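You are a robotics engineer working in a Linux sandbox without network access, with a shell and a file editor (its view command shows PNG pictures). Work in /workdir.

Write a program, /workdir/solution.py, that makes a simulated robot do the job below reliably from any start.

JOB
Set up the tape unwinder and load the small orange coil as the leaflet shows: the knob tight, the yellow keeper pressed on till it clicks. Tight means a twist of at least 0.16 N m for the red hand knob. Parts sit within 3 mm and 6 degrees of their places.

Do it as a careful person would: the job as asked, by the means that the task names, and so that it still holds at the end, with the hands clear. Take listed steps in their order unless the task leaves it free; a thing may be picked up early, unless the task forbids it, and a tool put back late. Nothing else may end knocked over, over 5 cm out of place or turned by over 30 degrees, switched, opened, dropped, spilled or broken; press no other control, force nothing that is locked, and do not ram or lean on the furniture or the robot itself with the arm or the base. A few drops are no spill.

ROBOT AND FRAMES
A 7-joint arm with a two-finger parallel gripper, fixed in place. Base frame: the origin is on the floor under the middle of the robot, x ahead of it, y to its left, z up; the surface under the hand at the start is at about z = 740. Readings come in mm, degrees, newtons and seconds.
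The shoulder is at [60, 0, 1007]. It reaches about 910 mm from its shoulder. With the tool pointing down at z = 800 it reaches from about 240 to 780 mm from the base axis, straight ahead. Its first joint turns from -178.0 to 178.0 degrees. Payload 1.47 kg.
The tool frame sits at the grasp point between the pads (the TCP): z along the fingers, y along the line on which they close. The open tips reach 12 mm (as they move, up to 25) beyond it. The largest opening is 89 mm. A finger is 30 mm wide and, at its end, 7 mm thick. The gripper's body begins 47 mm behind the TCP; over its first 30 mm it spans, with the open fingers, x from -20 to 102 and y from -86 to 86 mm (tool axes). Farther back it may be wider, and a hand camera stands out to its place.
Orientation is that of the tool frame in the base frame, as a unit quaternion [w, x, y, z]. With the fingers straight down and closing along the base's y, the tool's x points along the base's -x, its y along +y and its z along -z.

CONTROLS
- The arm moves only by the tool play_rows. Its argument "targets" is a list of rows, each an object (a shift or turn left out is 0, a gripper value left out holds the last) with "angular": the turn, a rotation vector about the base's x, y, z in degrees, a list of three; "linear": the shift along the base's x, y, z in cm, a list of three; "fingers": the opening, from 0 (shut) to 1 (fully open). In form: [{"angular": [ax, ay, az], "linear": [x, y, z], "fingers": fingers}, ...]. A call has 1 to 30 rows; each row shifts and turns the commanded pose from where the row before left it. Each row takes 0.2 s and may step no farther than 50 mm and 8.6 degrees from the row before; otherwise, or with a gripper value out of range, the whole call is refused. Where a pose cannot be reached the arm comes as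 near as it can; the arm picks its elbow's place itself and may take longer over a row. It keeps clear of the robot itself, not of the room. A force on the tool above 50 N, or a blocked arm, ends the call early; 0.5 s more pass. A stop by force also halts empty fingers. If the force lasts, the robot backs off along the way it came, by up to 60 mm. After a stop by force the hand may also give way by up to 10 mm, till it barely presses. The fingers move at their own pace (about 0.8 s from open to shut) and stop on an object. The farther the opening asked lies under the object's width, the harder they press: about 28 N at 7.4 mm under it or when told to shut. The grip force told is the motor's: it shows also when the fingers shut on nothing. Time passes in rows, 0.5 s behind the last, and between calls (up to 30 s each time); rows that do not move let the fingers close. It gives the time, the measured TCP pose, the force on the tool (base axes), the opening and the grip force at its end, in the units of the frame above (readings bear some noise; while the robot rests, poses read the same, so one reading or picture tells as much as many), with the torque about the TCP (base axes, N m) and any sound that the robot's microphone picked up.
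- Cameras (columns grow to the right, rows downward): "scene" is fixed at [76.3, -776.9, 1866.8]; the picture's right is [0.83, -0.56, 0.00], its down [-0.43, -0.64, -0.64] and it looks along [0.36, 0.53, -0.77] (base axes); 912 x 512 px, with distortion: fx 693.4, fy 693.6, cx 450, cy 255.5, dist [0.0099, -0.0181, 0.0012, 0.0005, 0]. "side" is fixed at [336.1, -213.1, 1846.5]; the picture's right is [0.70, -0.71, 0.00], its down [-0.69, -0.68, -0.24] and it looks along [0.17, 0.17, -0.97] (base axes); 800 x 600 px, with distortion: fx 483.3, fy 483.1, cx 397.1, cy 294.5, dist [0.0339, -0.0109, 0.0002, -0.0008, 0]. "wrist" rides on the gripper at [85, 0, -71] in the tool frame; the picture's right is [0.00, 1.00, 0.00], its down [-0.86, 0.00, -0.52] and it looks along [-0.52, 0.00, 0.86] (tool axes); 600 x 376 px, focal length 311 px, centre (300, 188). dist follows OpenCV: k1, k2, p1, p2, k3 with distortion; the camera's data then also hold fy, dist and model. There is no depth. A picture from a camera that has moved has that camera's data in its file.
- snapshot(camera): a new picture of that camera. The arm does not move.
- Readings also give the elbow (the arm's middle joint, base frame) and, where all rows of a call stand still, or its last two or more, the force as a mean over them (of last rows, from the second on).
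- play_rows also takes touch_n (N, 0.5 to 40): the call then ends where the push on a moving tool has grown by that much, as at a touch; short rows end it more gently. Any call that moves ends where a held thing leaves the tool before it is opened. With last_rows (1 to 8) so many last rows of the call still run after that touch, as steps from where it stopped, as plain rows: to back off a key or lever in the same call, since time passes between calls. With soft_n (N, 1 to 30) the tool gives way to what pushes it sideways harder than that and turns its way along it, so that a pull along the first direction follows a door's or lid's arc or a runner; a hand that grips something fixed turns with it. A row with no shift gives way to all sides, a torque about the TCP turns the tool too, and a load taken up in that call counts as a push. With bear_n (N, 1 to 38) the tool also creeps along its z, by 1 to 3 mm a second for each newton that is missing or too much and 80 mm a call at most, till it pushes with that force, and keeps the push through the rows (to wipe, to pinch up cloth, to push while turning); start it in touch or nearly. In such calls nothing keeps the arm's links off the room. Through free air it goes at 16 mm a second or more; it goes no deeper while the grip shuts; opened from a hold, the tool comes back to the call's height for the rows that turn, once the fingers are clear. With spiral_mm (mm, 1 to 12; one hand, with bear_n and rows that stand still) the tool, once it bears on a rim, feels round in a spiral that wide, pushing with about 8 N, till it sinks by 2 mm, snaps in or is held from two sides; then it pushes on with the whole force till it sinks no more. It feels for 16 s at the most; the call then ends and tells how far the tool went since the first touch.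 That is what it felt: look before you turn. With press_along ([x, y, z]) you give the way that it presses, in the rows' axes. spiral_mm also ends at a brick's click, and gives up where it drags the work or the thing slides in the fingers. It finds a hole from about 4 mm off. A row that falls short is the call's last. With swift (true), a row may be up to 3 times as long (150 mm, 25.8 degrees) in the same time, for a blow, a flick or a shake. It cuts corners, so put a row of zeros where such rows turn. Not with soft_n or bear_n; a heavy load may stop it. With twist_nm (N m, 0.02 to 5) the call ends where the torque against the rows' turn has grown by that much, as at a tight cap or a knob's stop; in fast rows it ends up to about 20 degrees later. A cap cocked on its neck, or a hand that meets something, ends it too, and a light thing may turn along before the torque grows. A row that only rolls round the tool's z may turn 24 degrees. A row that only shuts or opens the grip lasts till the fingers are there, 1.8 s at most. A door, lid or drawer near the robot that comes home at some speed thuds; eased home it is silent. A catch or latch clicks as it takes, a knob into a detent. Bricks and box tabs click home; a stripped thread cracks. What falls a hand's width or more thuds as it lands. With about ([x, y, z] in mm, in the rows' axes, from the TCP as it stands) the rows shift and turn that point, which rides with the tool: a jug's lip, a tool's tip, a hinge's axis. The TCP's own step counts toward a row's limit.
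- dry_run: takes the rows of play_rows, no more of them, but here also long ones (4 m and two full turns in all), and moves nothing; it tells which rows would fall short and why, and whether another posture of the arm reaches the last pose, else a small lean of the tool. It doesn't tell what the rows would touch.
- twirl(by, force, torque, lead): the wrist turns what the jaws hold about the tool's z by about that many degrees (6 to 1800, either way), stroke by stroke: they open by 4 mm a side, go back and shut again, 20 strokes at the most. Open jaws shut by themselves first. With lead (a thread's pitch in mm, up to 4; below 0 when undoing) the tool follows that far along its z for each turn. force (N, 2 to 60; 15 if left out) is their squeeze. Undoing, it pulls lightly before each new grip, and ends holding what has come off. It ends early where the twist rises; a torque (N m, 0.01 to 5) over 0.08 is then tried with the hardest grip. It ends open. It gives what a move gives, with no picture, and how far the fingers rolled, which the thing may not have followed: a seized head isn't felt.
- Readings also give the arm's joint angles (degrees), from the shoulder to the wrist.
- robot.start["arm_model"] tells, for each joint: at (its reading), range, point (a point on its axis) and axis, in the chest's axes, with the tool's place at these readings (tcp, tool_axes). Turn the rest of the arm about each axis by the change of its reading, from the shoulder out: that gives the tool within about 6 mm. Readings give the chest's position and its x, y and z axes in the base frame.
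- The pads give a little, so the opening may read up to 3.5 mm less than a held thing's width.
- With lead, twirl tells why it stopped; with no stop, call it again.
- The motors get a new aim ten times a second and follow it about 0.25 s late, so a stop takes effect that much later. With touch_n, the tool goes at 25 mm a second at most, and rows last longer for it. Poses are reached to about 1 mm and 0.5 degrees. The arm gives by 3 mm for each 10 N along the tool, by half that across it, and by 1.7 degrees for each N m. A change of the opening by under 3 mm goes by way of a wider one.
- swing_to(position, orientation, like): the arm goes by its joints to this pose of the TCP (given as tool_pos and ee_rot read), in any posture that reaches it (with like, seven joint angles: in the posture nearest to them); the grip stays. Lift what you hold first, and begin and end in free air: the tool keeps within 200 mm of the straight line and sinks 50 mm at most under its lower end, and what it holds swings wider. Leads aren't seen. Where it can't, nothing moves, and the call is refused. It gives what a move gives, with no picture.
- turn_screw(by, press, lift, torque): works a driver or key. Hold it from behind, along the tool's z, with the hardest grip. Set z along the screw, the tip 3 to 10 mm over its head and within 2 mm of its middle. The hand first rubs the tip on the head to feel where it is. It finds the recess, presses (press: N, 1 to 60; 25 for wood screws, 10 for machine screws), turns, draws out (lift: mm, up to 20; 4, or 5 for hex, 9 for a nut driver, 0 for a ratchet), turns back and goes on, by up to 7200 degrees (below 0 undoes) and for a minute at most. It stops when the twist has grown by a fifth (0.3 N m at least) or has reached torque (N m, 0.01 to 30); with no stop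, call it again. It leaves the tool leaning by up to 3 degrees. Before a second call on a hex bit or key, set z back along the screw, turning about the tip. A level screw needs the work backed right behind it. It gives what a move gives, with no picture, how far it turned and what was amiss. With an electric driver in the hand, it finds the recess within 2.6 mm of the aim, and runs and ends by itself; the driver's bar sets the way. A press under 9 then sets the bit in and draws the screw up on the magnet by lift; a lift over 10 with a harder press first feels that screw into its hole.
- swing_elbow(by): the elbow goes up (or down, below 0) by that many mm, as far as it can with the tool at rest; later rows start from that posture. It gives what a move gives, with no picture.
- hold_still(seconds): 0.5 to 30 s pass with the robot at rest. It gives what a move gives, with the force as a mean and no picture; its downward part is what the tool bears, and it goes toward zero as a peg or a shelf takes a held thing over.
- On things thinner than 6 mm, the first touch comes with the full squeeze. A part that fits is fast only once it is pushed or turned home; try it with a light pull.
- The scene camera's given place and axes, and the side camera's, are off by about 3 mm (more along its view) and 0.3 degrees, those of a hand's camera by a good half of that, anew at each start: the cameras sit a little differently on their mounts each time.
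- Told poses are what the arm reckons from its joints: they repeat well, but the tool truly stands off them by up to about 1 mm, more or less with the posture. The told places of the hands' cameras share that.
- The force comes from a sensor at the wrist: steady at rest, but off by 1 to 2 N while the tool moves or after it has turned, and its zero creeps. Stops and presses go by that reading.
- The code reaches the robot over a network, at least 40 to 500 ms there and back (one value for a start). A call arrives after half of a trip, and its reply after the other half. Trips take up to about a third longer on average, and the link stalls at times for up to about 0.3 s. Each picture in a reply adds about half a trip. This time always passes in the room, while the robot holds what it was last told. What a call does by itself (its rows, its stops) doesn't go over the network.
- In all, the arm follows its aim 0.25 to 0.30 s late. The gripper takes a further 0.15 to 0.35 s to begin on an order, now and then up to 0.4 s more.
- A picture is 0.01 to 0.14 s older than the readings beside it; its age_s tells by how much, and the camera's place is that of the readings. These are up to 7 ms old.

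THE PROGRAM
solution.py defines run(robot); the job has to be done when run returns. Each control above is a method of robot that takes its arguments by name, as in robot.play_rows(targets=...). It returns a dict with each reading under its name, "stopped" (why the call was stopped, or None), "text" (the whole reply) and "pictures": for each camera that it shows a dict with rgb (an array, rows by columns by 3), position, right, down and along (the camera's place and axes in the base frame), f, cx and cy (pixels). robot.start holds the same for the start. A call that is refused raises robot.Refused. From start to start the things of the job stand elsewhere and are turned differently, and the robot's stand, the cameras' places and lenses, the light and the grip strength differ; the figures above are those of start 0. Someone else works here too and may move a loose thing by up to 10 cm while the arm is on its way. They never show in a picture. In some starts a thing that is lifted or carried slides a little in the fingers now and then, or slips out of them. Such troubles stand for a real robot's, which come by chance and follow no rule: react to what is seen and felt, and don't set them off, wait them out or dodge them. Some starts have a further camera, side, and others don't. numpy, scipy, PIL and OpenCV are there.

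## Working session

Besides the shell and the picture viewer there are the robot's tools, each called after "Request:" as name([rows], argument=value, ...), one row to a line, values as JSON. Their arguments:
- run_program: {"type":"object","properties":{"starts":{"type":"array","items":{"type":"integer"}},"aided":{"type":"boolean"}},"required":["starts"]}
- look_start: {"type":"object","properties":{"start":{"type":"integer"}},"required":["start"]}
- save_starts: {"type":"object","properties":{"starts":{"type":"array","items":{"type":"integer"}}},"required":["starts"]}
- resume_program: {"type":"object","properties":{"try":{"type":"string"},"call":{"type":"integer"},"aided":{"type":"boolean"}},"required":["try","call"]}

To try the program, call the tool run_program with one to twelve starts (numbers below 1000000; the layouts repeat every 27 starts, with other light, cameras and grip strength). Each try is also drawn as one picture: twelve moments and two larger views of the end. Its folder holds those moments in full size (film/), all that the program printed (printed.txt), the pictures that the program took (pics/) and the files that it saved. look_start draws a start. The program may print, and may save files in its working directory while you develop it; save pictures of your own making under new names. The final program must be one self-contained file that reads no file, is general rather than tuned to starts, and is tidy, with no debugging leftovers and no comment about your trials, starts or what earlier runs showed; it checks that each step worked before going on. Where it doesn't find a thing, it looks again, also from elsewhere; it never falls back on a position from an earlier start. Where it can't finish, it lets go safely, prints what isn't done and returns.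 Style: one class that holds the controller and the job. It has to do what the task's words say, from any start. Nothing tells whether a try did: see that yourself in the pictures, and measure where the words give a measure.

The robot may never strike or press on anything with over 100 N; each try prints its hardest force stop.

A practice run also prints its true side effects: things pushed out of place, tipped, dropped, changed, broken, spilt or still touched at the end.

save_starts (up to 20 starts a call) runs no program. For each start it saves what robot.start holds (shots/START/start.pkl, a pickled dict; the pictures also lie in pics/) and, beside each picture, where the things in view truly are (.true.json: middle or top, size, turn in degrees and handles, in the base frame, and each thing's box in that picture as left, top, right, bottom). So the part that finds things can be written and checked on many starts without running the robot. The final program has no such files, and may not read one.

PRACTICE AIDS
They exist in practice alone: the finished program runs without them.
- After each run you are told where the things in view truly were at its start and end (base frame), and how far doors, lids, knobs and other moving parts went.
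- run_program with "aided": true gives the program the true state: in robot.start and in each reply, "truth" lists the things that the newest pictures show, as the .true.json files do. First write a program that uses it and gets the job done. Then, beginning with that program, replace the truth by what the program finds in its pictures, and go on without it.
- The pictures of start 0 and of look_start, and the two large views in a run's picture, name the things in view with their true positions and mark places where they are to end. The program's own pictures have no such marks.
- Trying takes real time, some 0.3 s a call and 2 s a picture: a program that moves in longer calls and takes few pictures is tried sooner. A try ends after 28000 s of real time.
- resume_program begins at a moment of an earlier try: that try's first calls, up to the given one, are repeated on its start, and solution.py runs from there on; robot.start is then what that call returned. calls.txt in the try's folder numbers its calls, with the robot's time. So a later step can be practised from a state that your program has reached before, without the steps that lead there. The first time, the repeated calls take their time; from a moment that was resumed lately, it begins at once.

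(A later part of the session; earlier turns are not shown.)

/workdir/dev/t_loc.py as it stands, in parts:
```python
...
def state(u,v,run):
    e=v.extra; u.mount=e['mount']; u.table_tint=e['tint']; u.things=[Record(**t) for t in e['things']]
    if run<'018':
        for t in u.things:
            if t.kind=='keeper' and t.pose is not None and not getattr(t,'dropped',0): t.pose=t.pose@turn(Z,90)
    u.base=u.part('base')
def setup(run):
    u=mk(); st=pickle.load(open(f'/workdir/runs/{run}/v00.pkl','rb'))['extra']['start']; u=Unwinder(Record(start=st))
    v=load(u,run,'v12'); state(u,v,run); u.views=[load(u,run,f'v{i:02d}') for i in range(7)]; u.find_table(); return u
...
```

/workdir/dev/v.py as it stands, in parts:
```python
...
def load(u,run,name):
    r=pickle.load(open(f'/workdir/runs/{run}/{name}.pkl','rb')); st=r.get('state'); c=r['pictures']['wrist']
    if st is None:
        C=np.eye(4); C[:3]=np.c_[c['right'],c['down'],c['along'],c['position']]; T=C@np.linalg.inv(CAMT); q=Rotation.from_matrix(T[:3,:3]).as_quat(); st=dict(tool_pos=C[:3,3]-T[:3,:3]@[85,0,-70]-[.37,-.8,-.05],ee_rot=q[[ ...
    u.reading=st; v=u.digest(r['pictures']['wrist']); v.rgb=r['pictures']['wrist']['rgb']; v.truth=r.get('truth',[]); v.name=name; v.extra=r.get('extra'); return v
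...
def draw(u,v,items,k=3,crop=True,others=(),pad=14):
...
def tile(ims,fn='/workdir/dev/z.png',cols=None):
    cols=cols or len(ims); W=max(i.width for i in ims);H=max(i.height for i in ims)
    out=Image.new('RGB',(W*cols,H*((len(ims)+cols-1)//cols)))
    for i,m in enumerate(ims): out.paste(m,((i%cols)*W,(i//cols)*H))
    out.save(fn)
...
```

View /workdir/dev/z.png

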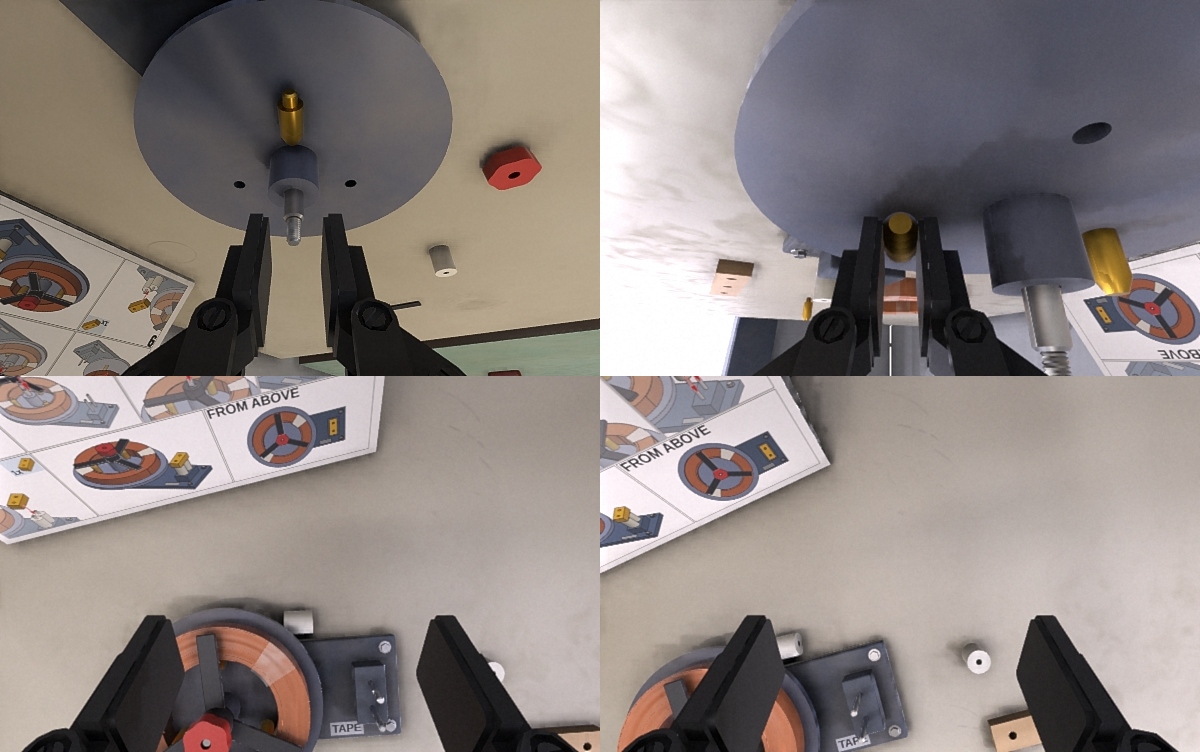

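```bash
cd /workdir/dev; for r in ../runs/019_start* ../runs/018_start{17,23} ../runs/016_*; do echo "$(basename $r) $(grep 'fit base' $r/log.txt | tail -1 | sed 's/.*fit base ([^)]*)//; s/ d \[[^]]*\]//; s/  */ /g')"; done; cat > t_19.py <<'EOF'
from t_loc import *
run='019_start19'; u=setup(run); ims=[]
for n in (65,66,9):
    v=load(u,run,f'v{n:02d}'); state(u,v,run); v=load(u,run,f'v{n:02d}')
    it=[(t.kind,t.pose) for t in u.things if t.pose is not None and t.kind in('plate','base','pin','knob')]
    ims.append(draw(u,v,it,k=1.5,crop=False))
tile(ims[:2])
EOF
python3 t_19.py
```

```text
019_start18  (559.4,-59.4,740.0) y0 t0.0 score 0.60 shown 1.00 [-0.55, -1.1, 0.62, 0.09, 0.32, -0.18]
019_start19  (562.4,42.7,740.0) y-0 t0.0 score 0.51 shown 1.00 [-0.13, 0.91, -4.55, 0.06, -0.11, 0.18]
019_start20  (560.0,-60.2,740.0) y-0 t0.0 score 0.65 shown 1.00 [1.16, -0.06, -0.09, 0.0, 0.12, -0.01]
019_start24  (560.0,-59.8,740.0) y0 t0.0 score 0.62 shown 1.00 [-2.44, 0.09, -4.18, -0.13, -0.07, 0.13]
019_start25  (559.8,40.3,740.0) y0 t0.0 score 0.63 shown 1.00 [-1.02, -0.34, -0.22, -0.08, -0.03, -0.07]
019_start26  (559.2,40.0,740.0) y0 t0.0 score 0.69 shown 1.00 [0.06, 2.45, -0.62, 0.03, 0.07, -0.18]
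018_start17  (559.6,40.3,740.0) y0 t0.0 score 0.63 shown 1.00 [-1.95, -0.49, -0.57, -0.27, -0.16, -0.08]
018_start23  (559.9,-160.3,740.0) y-0 t0.0 score 0.65 shown 1.00 [-1.75, -1.12, 1.07, -0.06, 0.01, 0.02]
016_start1  (560.1,40.7,740.0) y0 t0.0 score 0.66 shown 1.00 [0.84, -0.92, -3.88, 0.01, -0.07, 0.01]
016_start10  (560.0,-159.3,740.0) y0 t0.0 score 0.61 shown 1.00 [-0.09, 0.81, -0.74, -0.13, 0.06, -0.08]
016_start12  (561.1,40.9,740.0) y-0 t0.0 score 0.67 shown 1.00 [1.16, 0.48, -1.6, -0.14, -0.08, 0.04]
016_start13  (560.0,39.0,740.0) y0 t0.0 score 0.62 shown 1.00 [0.05, -0.72, 0.26, -0.03, -0.02, -0.2]
016_start14  (560.1,-59.9,740.0) y0 t0.0 score 0.61 shown 1.00 [-0.26, -0.59, -1.29, 0.07, 0.17, -0.21]
016_start3  (561.1,-109.3,740.0) y-0 t0.0 score 0.61 shown 1.00 [0.77, 1.65, 2.35, -0.26, -0.17, 0.15]
016_start5  (559.7,-59.9,740.0) y0 t0.0 score 0.62 shown 1.00 [-1.49, 1.09, 2.72, -0.16, -0.08, 0.07]
016_start7  (560.6,-208.9,740.0) y-0 t0.0 score 0.63 shown 1.00 [3.53, 0.32, -0.86, -0.01, -0.09, 0.11]
```

View /workdir/dev/z.png

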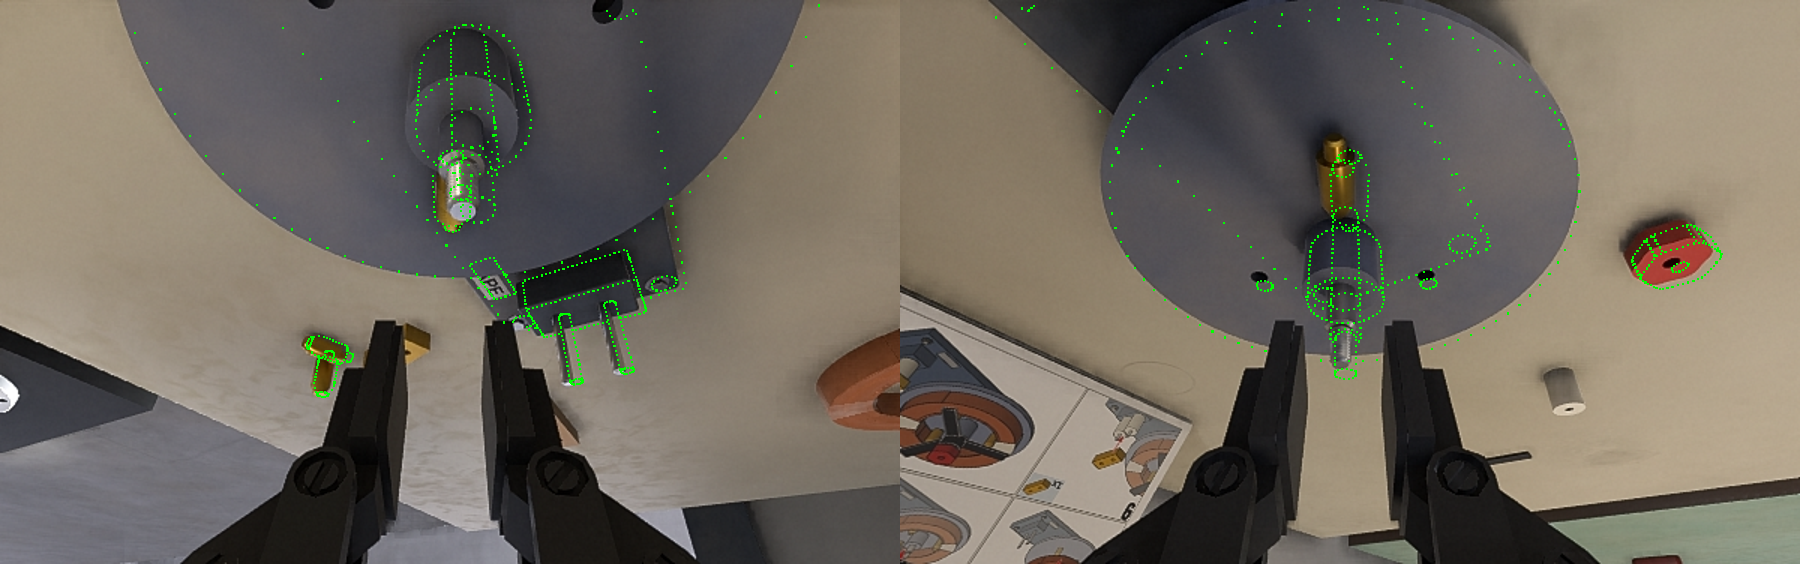

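```bash
cd /workdir; wc -l dev/src/*.py; cat dev/src/b_see.py
```

```text
  160 dev/src/a_head.py
  113 dev/src/a_tail.py
  203 dev/src/b_see.py
  205 dev/src/c_find.py
  140 dev/src/d_move.py
  134 dev/src/e_plan.py
  272 dev/src/f_handle.py
  233 dev/src/g_job.py
 1460 total

class Unwinder:
    """The controller of the arm and the job itself."""

    def __init__(self, robot):
        self.robot = robot
        self.reading = robot.start
        self.bracket = np.linalg.inv(self.tool) @ self.camera_pose(robot.start["pictures"]["wrist"])
        self.first_pose = self.tool
        self.mount = np.zeros(6)
        self.held = None
        self.clicked = False
        self.things = [Record(kind=kind, state="lost", pose=None, seat=None, finished=False)
                       for kind, about in KINDS.items() for _ in range(about.count)]
        self.base = self.part("base")
        self.shoulder = self.forward(np.array(robot.start["joint angles"]))[1][1]
        self.table = np.zeros(MAP_SIZE[::-1], np.uint8)
        self.views = []
        self.table_tint = np.zeros(2)

    # ---------------------------------------------------------------- pictures

    @property
    def tool(self):
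        """The pose of the tool at the last reading."""
        pose = shift(*self.reading["tool_pos"])
        pose[:3, :3] = Rotation.from_quat(np.roll(self.reading["ee_rot"], -1)).as_matrix()
        return pose

    @staticmethod
    def camera_pose(picture):
        """The pose of a picture's camera, as told."""
        pose = shift(*picture["position"])
        pose[:3, :3] = np.c_[picture["right"], picture["down"], picture["along"]]
        return pose

    def digest(self, picture):
        """Prepares a picture of the hand camera for fitting: gradients, colours and poses."""
        rgb = cv2.GaussianBlur(np.asarray(picture["rgb"], np.float32), (0, 0), 0.7)
        grey = rgb.mean(2)
        tones = np.dstack([grey, rgb[..., 0] - rgb[..., 1], rgb[..., 1] - rgb[..., 2]])
        level = cv2.GaussianBlur(grey, (0, 0), 6)[..., None] + 25
        slopes = [cv2.Sobel(tones, -1, dx, 1 - dx) / (8 * level) for dx in (1, 0)]
        logs = np.log(rgb + 4)
        tool = self.camera_pose(picture) @ np.linalg.inv(self.bracket)
        tool[:3, 3] = self.reading["tool_pos"]
        return Record(slopes=slopes, noise=float(np.median(np.linalg.norm(slopes[0], axis=2))),
                      colour=np.dstack([-np.diff(logs), logs.mean(2)]),
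                      tool=tool, camera=tool @ self.bracket @ twist(self.mount),
                      f=picture["f"], centre=np.array([picture["cx"], picture["cy"]]) - 0.5,
                      size=np.array(grey.shape[::-1]),
                      fingers=self.fingers(tool, self.reading["width"]))

    @staticmethod
    def tip(opening):
        """How far the fingertips, which swing on links, stand beyond the grasp point."""
        return np.sqrt(55.0 ** 2 - (opening / 2 - 9.0) ** 2) - 30.0

    def fingers(self, tool, opening):
        """The poses of the two fingers."""
        return [tool @ turn(Z, side) @ shift(0, opening / 2, self.tip(opening)) for side in (0, 180)]

    @staticmethod
    def project(view, points):
        """The pixels of points, and the points in the camera's frame."""
        local = (points - view.camera[:3, 3]) @ view.camera[:3, :3]
        return local[:, :2] / np.maximum(local[:, 2:], 1.0) * view.f + view.centre, local

    @staticmethod
    def hidden(model, pose, points, eye, slack):
        """Which points a model, shrunk by slack, hides from an eye."""
        back = np.linalg.inv(pose)
        points, eye = carry(back, points), carry(back, eye)
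        result = np.zeros(len(points), bool)
        sight = eye - points
        along = np.clip(((model.middle - points) * sight).sum(1) / (sight ** 2).sum(1), 0, 1)
        miss = np.linalg.norm(points + along[:, None] * sight - model.middle, axis=1)
        near = np.flatnonzero(miss < model.radius - min(slack, 0))
        for planes in model.planes if len(near) else ():
            rate = sight[near] @ planes[:, :3].T + 1e-9
            cross = -(points[near] @ planes[:, :3].T + planes[:, 3] + slack) / rate
            result[near] |= np.where(rate < 0, cross, 0).max(1) < np.where(rate > 0, cross, 1).min(1)
        return result

    def in_sight(self, view, points, others):
        """Which points lie in the picture, clear of the fingers and of other things."""
        pixels, local = self.project(view, points)
        eye = view.camera[:3, 3]
        seen = (local[:, 2] > 30) & ((pixels > 3) & (pixels < view.size - 4)).all(1)
        for finger in view.fingers:
            seen[seen] = ~self.hidden(FINGER, finger, points[seen], eye, -0.5)
        for other in others:
            seen[seen] = ~self.hidden(SHAPES[other.kind], other.pose, points[seen], eye, 0.4)
        return seen

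    def outline(self, kind, pose, view, others):
        """The edge samples of a thing that a view should show: places and directions."""
        model = SHAPES[kind]
        eye = carry(np.linalg.inv(pose), view.camera[:3, 3])
        edges = [model.edges]
        for x, y, low, high, radius, top in model.barrels:
            away = eye[:2] - (x, y)
            cosine = (radius + (top - radius) * (eye[2] - low) / (high - low)) / np.hypot(*away)
            for side in (-1, 1) if abs(cosine) < 0.95 else ():
                angle = np.arctan2(away[1], away[0]) + side * np.arccos(cosine)
                out = np.array([np.cos(angle), np.sin(angle), 0])
                edges += line((x, y, low) + radius * out, (x, y, high) + top * out).edges
        edges = np.vstack(edges)
        edges = edges[~self.hidden(model, np.eye(4), edges[:, :3], eye, 0.05)]
        points, ahead = carry(pose, edges[:, :3]), edges[:, 3:] @ pose[:3, :3].T
        seen = self.in_sight(view, points, others)
        return points[seen], ahead[seen], seen.mean()

    def sample_edges(self, view, points, ahead, reach):
        """Looks across each edge sample, up to reach pixels away, for edges that run with it.

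        Gives how clear an edge there is at each offset, its exact offset, and how many pixels
        the sample moves across its edge when the point moves by a mm along each axis.
        """
        pixels, local = self.project(view, points)
        run = self.project(view, points + 0.1 * ahead)[0] - pixels
        across = run[:, ::-1] * (1, -1) / (np.linalg.norm(run, axis=1, keepdims=True) + 1e-9)
        offsets = np.arange(-reach - 1, reach + 2)
        spots = (pixels[:, None] + offsets[:, None] * across[:, None]).astype(np.float32)
        du, dv = (cv2.remap(slope, spots, None, cv2.INTER_CUBIC) for slope in view.slopes)
        nu, nv = across[:, 0, None, None], across[:, 1, None, None]
        step = np.linalg.norm(du * nu + dv * nv, axis=2)
        skew = np.linalg.norm(du * nv - dv * nu, axis=2)[:, 1:-1]
        before, here, after = step[:, :-2], step[:, 1:-1], step[:, 2:]
        peak = (here > before) & (here >= after)
        clear = peak * here ** 2 / (here ** 2 + 4 * skew ** 2 + (3 * view.noise + 0.004) ** 2)
        exact = offsets[1:-1] + peak * (after - before) / (2 * (2 * here - before - after) + 1e-9)
        lever = np.c_[across, -(across * local[:, :2]).sum(1) / local[:, 2]]
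        return clear, exact, view.f / local[:, 2:] * lever @ view.camera[:3, :3].T

    def fit(self, kind, pose, views, spread, others=(), pivot=None, calibrate=False):
        """Fits a model to the edges in some views.

        spread tells how far off the pose may be: three shifts and three turns, along and about
        the axes of a pivot (left out: the base's axes through the model's middle).
        Gives the pose, its score (0 to 1) and the largest share of it in sight.
        With calibrate, the camera's seat on its mount is fitted too.
        """
        spread = np.array(spread, float)
        loose = np.r_[spread, MOUNT_SPREAD * calibrate] + 1e-4
        moved = np.r_[np.zeros(6), self.mount * calibrate]
        middle = carry(pose, SHAPES[kind].middle)
        pivot = shift(*middle) if pivot is None else pivot
        for stage in range(3):
            found, shown = [], 0.0
            for view in views:
                points, ahead, share = self.outline(kind, pose, view, others)
                if len(points) >= 8:
                    shown = max(shown, share)
                    found.append((view, points, ahead))
            if not found:
                return Record(pose=pose, score=0.0, shown=0.0)
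            scale = max(v.f / np.linalg.norm(v.camera[:3, 3] - pivot[:3, 3]) for v, _, _ in found)
            arm = SHAPES[kind].radius + np.linalg.norm(middle - pivot[:3, 3])
            swing = np.radians(spread[3:].max()) * arm
            reach = 4 if stage else int(min(scale * (np.linalg.norm(spread[:3]) + swing), 45)) + 4
            rows = []
            for view, points, ahead in found:
                clear, exact, lever = self.sample_edges(view, points, ahead, reach)
                rates = [np.c_[lever @ frame[:3, :3], np.radians(
                    np.cross(points - frame[:3, 3], lever) @ frame[:3, :3])]
                    for frame in (pivot, view.camera)]
                rows.append((clear, exact, np.c_[rates[0], -rates[1]]))
            clear, exact, rates = (np.vstack(column) for column in zip(*rows))
            step = np.zeros(12) if stage else self.best_step(clear, rates, spread)
            for blur in (1.0, 0.8, 0.7) if stage else (2.0, 1.5, 1.2, 1.0):
                match = clear * np.exp(-0.5 * ((exact - (rates @ step)[:, None]) / blur) ** 2)
                weight = match.sum(1) / (match.sum(1) + 0.2)
                aim = (match * exact).sum(1) / (match.sum(1) + 1e-9)
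                weighed = rates.T * weight * 0.3
                step = np.linalg.solve(weighed @ rates + np.diag(loose ** -2),
                                       weighed @ aim - moved / loose ** 2)
            moved += step
            pose = about(pivot, twist(step[:6])) @ pose
            if calibrate:
                self.mount = moved[6:].copy()
                for view in self.views + list(views):
                    view.camera = view.tool @ self.bracket @ twist(self.mount)
        match = clear * np.exp(-0.5 * (exact - (rates @ step)[:, None]) ** 2)
        return Record(pose=pose, score=float(match.max(1).mean()), shown=shown)

    @staticmethod
    def best_step(clear, rates, spread):
        """Tries a grid of steps in the three loosest ways; gives the one that meets most edges."""
        thin = slice(None, None, len(clear) // 250 + 1)
        clear, rates = clear[thin], rates[thin]
        sweep = spread * np.sqrt((rates[:, :6] ** 2).mean(0))
        ways = np.argsort(-sweep)[:3]
        grid = np.array(list(itertools.product(*(
            np.linspace(-1, 1, 2 * int(min(sweep[way] + 0.5, 12)) + 1) * (sweep[way] >= 0.5)
            for way in ways))))
        smooth = ndimage.gaussian_filter1d(clear, max(0.8, sweep.max() / 14), axis=1)
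        smooth[:, [0, -1]] = 0
        offset = np.rint(grid * spread[ways] @ rates[:, ways].T).astype(int) + clear.shape[1] // 2
        votes = smooth[np.arange(len(clear)), np.clip(offset, 0, clear.shape[1] - 1)].sum(1)
        step = np.zeros(12)
        step[ways] = grid[np.argmax(votes * (1 - 0.03 * (grid ** 2).sum(1)))] * spread[ways]
        return step
```

```bash
cd /workdir; cat dev/src/f_handle.py
```

```text
    # ---------------------------------------------------------------- keeping track of things

    def overlook(self, points, distance=450, tilt=31):
        """Takes pictures from above some points."""
        views = []
        for point in points:
            self.travel(self.viewpoint(point, distance, tilt), 89)
            views.append(self.look())
        return views

    def surround(self, point, distance):
        """Takes three pictures of a place, side by side."""
        radius = np.linalg.norm(point[:2])
        point = point * np.r_[[np.clip(radius, 380, 860) / radius] * 2, 1]
        side = 0.4 * distance * np.cross(Z, point) / np.linalg.norm(point[:2])
        tilt = np.clip(20 + 0.13 * (radius - 620), 20, 52)
        return self.overlook([point - side, point, point + side], distance, tilt)

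    def recognise(self, views, kinds=KINDS):
        """Finds in some views the things whose place is not known."""
        for kind in kinds:
            missing = [t for t in self.things if t.kind == kind and t.state == "lost"]
            for thing, fit in zip(missing, self.detect(kind, views, self.others()) if missing else []):
                thing.pose, thing.state = fit.pose, "loose"
                self.read_bands(thing, views)

    def read_bands(self, thing, views):
        """Turns the coil's model so that its x axis runs through the two pale bands."""
        if thing.kind != "coil":
            return
        angles = np.arange(90) * np.pi / 45
        points, wave = carry(thing.pose, ring_of(71, 22, 90)), 0j
        for view in views:
            seen = self.in_sight(view, points, [])
            if seen.sum() > 45:
                column, row = np.rint(self.project(view, points[seen])[0]).astype(int).T
                red = view.colour[row, column, 0]
                wave += (np.maximum(np.median(red) - red - 0.05, 0) * np.exp(2j * angles[seen])).sum()
        pose = thing.pose @ turn(Z, np.degrees(np.angle(wave)) / 2)
        thing.pose = self.settle("coil", pose, views, 2, self.others(thing), spin=True).pose

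    def find_unwinder(self):
        """Looks over the whole table for the unwinder's base, the table's edges and the leaflet."""
        first = self.viewpoint(SURVEY[0], 450, 31)
        quaternion = np.roll(Rotation.from_matrix(first[:3, :3]).as_quat(), 1)
        with contextlib.suppress(RuntimeError):
            self.command("swing_to", position=first[:3, 3].tolist(), orientation=quaternion.tolist(),
                         like=self.posture(first).joints.tolist())
        self.views = self.overlook(SURVEY)
        self.learn_table(self.views)
        self.recognise(self.views, ["base"])
        if self.base.state == "lost":
            self.views += self.overlook(SURVEY[::-1], 400, 20)
            self.recognise(self.views, ["base"])
        if self.base.state == "lost":
            raise RuntimeError("its base is not to be seen")
        self.find_table()
        self.find_leaflet()

    def survey(self):
        """Measures the unwinder from close by, sets the camera right on it, and finds the parts."""
        if not self.table.any():
            self.find_unwinder()
        middle, close = carry(self.base.pose, (0, -65, 25)), []
        for roll, tilt, distance in ((-100, 0, 290), (0, 31, 250), (0, 0, 250), (100, 0, 290)):
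            self.travel(self.viewpoint(middle, distance, tilt, roll), 89)
            close.append(self.look())
        for slack in (5, 2):
            self.base.pose = self.fit("base", self.base.pose, close, (slack, slack, 0, 0, 0, 1),
                                      calibrate=True).pose
        self.base.state = "fixed"
        self.recognise(self.views)

    def find_table(self):
        """Maps the table's top: the outline of the bare patches around the unwinder."""
        bare = (self.from_above(self.views, "table", 0) > 0.5).astype(np.uint8)
        labels, _ = ndimage.label(cv2.morphologyEx(bare, cv2.MORPH_OPEN, np.ones((9, 9))))
        column, row = self.cells(carry(self.base.pose, ring_of(220, 0, 60, y=-60))).T
        around = labels[row.clip(0, MAP_SIZE[1] - 1), column.clip(0, MAP_SIZE[0] - 1)]
        cells = np.argwhere(np.isin(labels, around) & (labels > 0))[:, ::-1]
        if not len(cells):
            raise RuntimeError("the table is not to be seen")
        cv2.fillConvexPoly(self.table, cv2.convexHull(cells.astype(np.int32)), 1)

    def find_leaflet(self):
        """Finds the leaflet's board by the edge on which it stands, so that the hand keeps off it."""
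        printed = self.from_above(self.views, "print", 0)
        offsets, matches = CELL * np.dstack(np.mgrid[-130:131, -130:131][::-1]), []
        for yaw in range(-30, 31, 3):
            ahead, along = np.moveaxis(offsets @ turn(Z, yaw)[:2, :2], 2, 0)
            inside = (np.abs(ahead - 17) < 35) & (np.abs(along) < 215)
            around = (np.abs(ahead + 10) < 32) & (np.abs(along) < 240) & ~inside
            match = cv2.filter2D(printed, -1, inside / inside.sum() - 0.5 * around / around.sum())
            matches.append((*cv2.minMaxLoc(match)[1::2], yaw))
        _, cell, yaw = max(matches)
        pose = shift(*MAP_CORNER + CELL * np.array(cell), TABLE + 1.5) @ turn(Z, yaw)
        for spread in ((12, 35, 0, 0, 0, 3), (5, 12, 0, 0, 0, 1)):
            pose = self.fit("leaflet", pose, self.views, spread).pose
        self.things.append(Record(kind="leaflet", state="fixed", pose=pose))

    def sightings(self, thing):
        """Yields close measurements of what may be a lost thing: near its last place, then anywhere."""
        model, rounds = SHAPES[thing.kind], [(self.overlook, SURVEY), (self.overlook, SURVEY, 400, 18)]
        hints = []
        if thing.pose is not None:
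            rounds.insert(0, (self.surround, np.r_[thing.pose[:2, 3], TABLE], 350))
            hints.append(Record(pose=thing.pose, match=0.3))
        for look_around, *where in rounds:
            for hint in self.locate(thing.kind, look_around(*where), self.others(), hints)[:3]:
                if hint.rank > 0.45:
                    views = self.surround(carry(hint.pose, model.middle), 210 + model.radius)
                    best = self.locate(thing.kind, views, self.others(), [hint])[0]
                    yield Record(pose=best.pose, rank=best.rank, views=views)

    def search(self, thing):
        """Finds a lost thing, however and on whatever it has come to rest."""
        best = Record(pose=None, rank=0.5)
        for sighting in self.sightings(thing):
            best = max(best, sighting, key=lambda one: one.rank)
            if best.rank > 0.62:
                break
        if best.pose is None:
            raise RuntimeError(f"the {thing.kind} is not to be found")
        thing.pose, thing.state = best.pose, "loose"
        self.read_bands(thing, best.views)

    def spot(self, thing, view, slack=8):
        """Measures a resting thing closely; tells whether it is still there."""
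        fit = self.settle(thing.kind, thing.pose, [view], slack, self.others(thing),
                          spin=self.lean(thing.pose) > 45)
        if fit.score < SURE:
            return False
        thing.pose = fit.pose
        return True

    # ---------------------------------------------------------------- taking and putting

    def grasp(self, thing, targets):
        """Gets hold of a thing so that it can go to one of the targets; tells whether there is a way."""
        for _ in range(4):
            plan = self.choose(thing, targets)
            if plan is None:
                return False
            hover = shift(z=HOVER) @ thing.pose @ np.linalg.inv(plan.hold)
            self.travel(hover, plan.opening)
            if thing.state == "loose" and not self.spot(thing, self.look()):
                thing.state = "lost"
                raise RuntimeError(f"the {thing.kind} is not where it was")
            goal = thing.pose @ np.linalg.inv(plan.hold)
            move, spin = self.difference(hover, shift(z=HOVER) @ goal)
            if np.linalg.norm(move) < 3 and np.linalg.norm(spin) < 8:
                break
        else:
            raise RuntimeError(f"the {thing.kind} does not keep its place")
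        up = self.bed(thing.kind, thing.pose)[:3, 2]
        self.follow([shift(*42 * up) @ goal], pace=20)
        self.follow([shift(*6 * up) @ goal], touch_n=5)
        if self.tool[2, 3] < goal[2, 3] + 9:
            self.follow([goal], touch_n=5)
        if self.tool[2, 3] > goal[2, 3] + 3:
            thing.state = "lost"
            raise RuntimeError(f"the fingers met something over the {thing.kind}")
        self.set_fingers(0)
        if abs(self.reading["width"] - plan.width + 0.5) > 3.5 or not self.spot(thing, self.look(), 4):
            thing.state = "lost"
            self.set_fingers(plan.opening)
            raise RuntimeError(f"the fingers did not get hold of the {thing.kind}")
        self.held = Record(thing=thing, pose=np.linalg.inv(self.tool) @ thing.pose, width=plan.width,
                           origin=Record(pose=thing.pose, cost=300, lean=90, entry=0))
        thing.state, self.clicked = "held", False
        return True

    def take(self, thing, targets):
        """Picks a thing up so that it can go to one of the targets; tells whether there is a way."""
        if not self.grasp(thing, targets):
            return False
        thing.seat, thing.finished = None, False
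        self.follow([shift(z=30) @ self.tool], pace=10)
        return True

    def check_hold(self, view):
        """Sees whether the held part has slid or tipped in the fingers, and allows for it."""
        kind, others = self.held.thing.kind, self.others()
        pose = view.tool @ self.held.pose
        pads = carry(view.tool, (0, 0, self.tip(self.held.width) - 8))
        pivot = shift(*pads) @ turn(Z, heading(view.tool[:3, 1]) - 90)
        sag = 5 if kind == "coil" else 0.5
        best = self.fit(kind, pose, [view], (0.1, 0.1, 0.1, 0, 0, 0), others, pivot)
        for spread, doubt in (((0.7, 0.3, 9, sag, 10, 0.5), 0.08), ((3, 0.3, 5, sag, 5, 2), 0.12),
                              ((8, 0.5, 9, sag, 20, 4), 0.2)):
            fit = self.fit(kind, best.pose if doubt < 0.2 else pose, [view], spread, others, pivot)
            if fit.score > max(best.score + doubt, SURE):
                best = fit
        self.held.pose = np.linalg.inv(view.tool) @ best.pose

    def bring(self, targets):
        """Carries the held part over the best of some targets, and gives that target."""
        target = self.best_placing(self.held.pose, self.held.width, targets, self.others())
        if target is None:
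            raise RuntimeError(f"the {self.held.thing.kind} cannot be brought to its place")
        self.travel(shift(z=target.entry + 14) @ target.pose @ np.linalg.inv(self.held.pose))
        return target

    def put(self, target):
        """Lowers the held part onto its target and lets go of it."""
        thing = self.held.thing
        self.check_hold(self.look())
        goal = target.pose @ np.linalg.inv(self.held.pose)
        self.follow([shift(z=target.entry + 12) @ goal])
        self.follow([shift(z=target.entry + 4) @ goal], pace=5, touch_n=4)
        if target.entry:
            self.insert(goal, max(3.5, target.entry / 3))
        else:
            self.follow([shift(z=-5) @ goal], touch_n=3)
        if thing.kind == "keeper" and target.entry:
            self.press_home()
        self.let_go()

    def insert(self, goal, near):
        """Lowers the held part till it is near its seat or on it, feeling its way past any rim."""
        def gap():
            return ((self.tool - goal) @ self.held.pose)[:3, 3]

        for radius in (3, 4, 5, 0):
            for push in (3, 6):
                self.follow([shift(z=-1.5) @ goal], touch_n=push)
                if gap()[2] < 3.5:
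                    return
            if gap()[2] < near:
                return
            if not radius:
                break
            rim = gap()[2]
            self.command("play_rows", targets=[{}] * 3, bear_n=5, spiral_mm=radius, press_along=[0, 0, -1])
            if gap()[2] < 3.5:
                return
            if gap()[2] < rim - 2:
                goal = shift(*gap()[:2]) @ goal
                self.follow([shift(z=gap()[2] + 0.5) @ goal])
            else:
                self.follow([shift(z=4) @ self.tool, shift(z=rim + 4) @ goal])
        raise RuntimeError(f"the {self.held.thing.kind} does not go into its place")

    def let_go(self, opening=None):
        """Opens the fingers, by a little unless told how far, and draws the hand straight up."""
        if self.held:
            opening = opening or self.held.width + RELEASE
            self.held.thing.pose, self.held.thing.state = self.tool @ self.held.pose, "loose"
            self.held = None
        self.set_fingers(opening)
        self.follow([shift(z=30) @ self.tool], pace=10)
        self.follow([shift(z=HOVER - 30) @ self.tool], pace=25)

    def move_aside(self, thing):
        """Moves a thing to free table, upright if it can; tells whether there is a way to."""
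        for lying in (False, True) if self.lean(thing.pose) > 45 else (False,):
            spots = self.free_spots(thing, lying)
            if spots and self.take(thing, spots):
                self.set_down(spots)
                return True
        return False

    def set_down(self, spots):
        """Stands the held thing on one of some free spots, or else back where it came from."""
        thing = self.held.thing
        thing.seat = None
        target = self.bring(spots + [self.held.origin])
        self.put(target)
        thing.pose = shift(*(thing.pose - target.pose)[:2, 3]) @ target.pose
        if not self.spot(thing, self.look()):
            thing.state = "lost"
```

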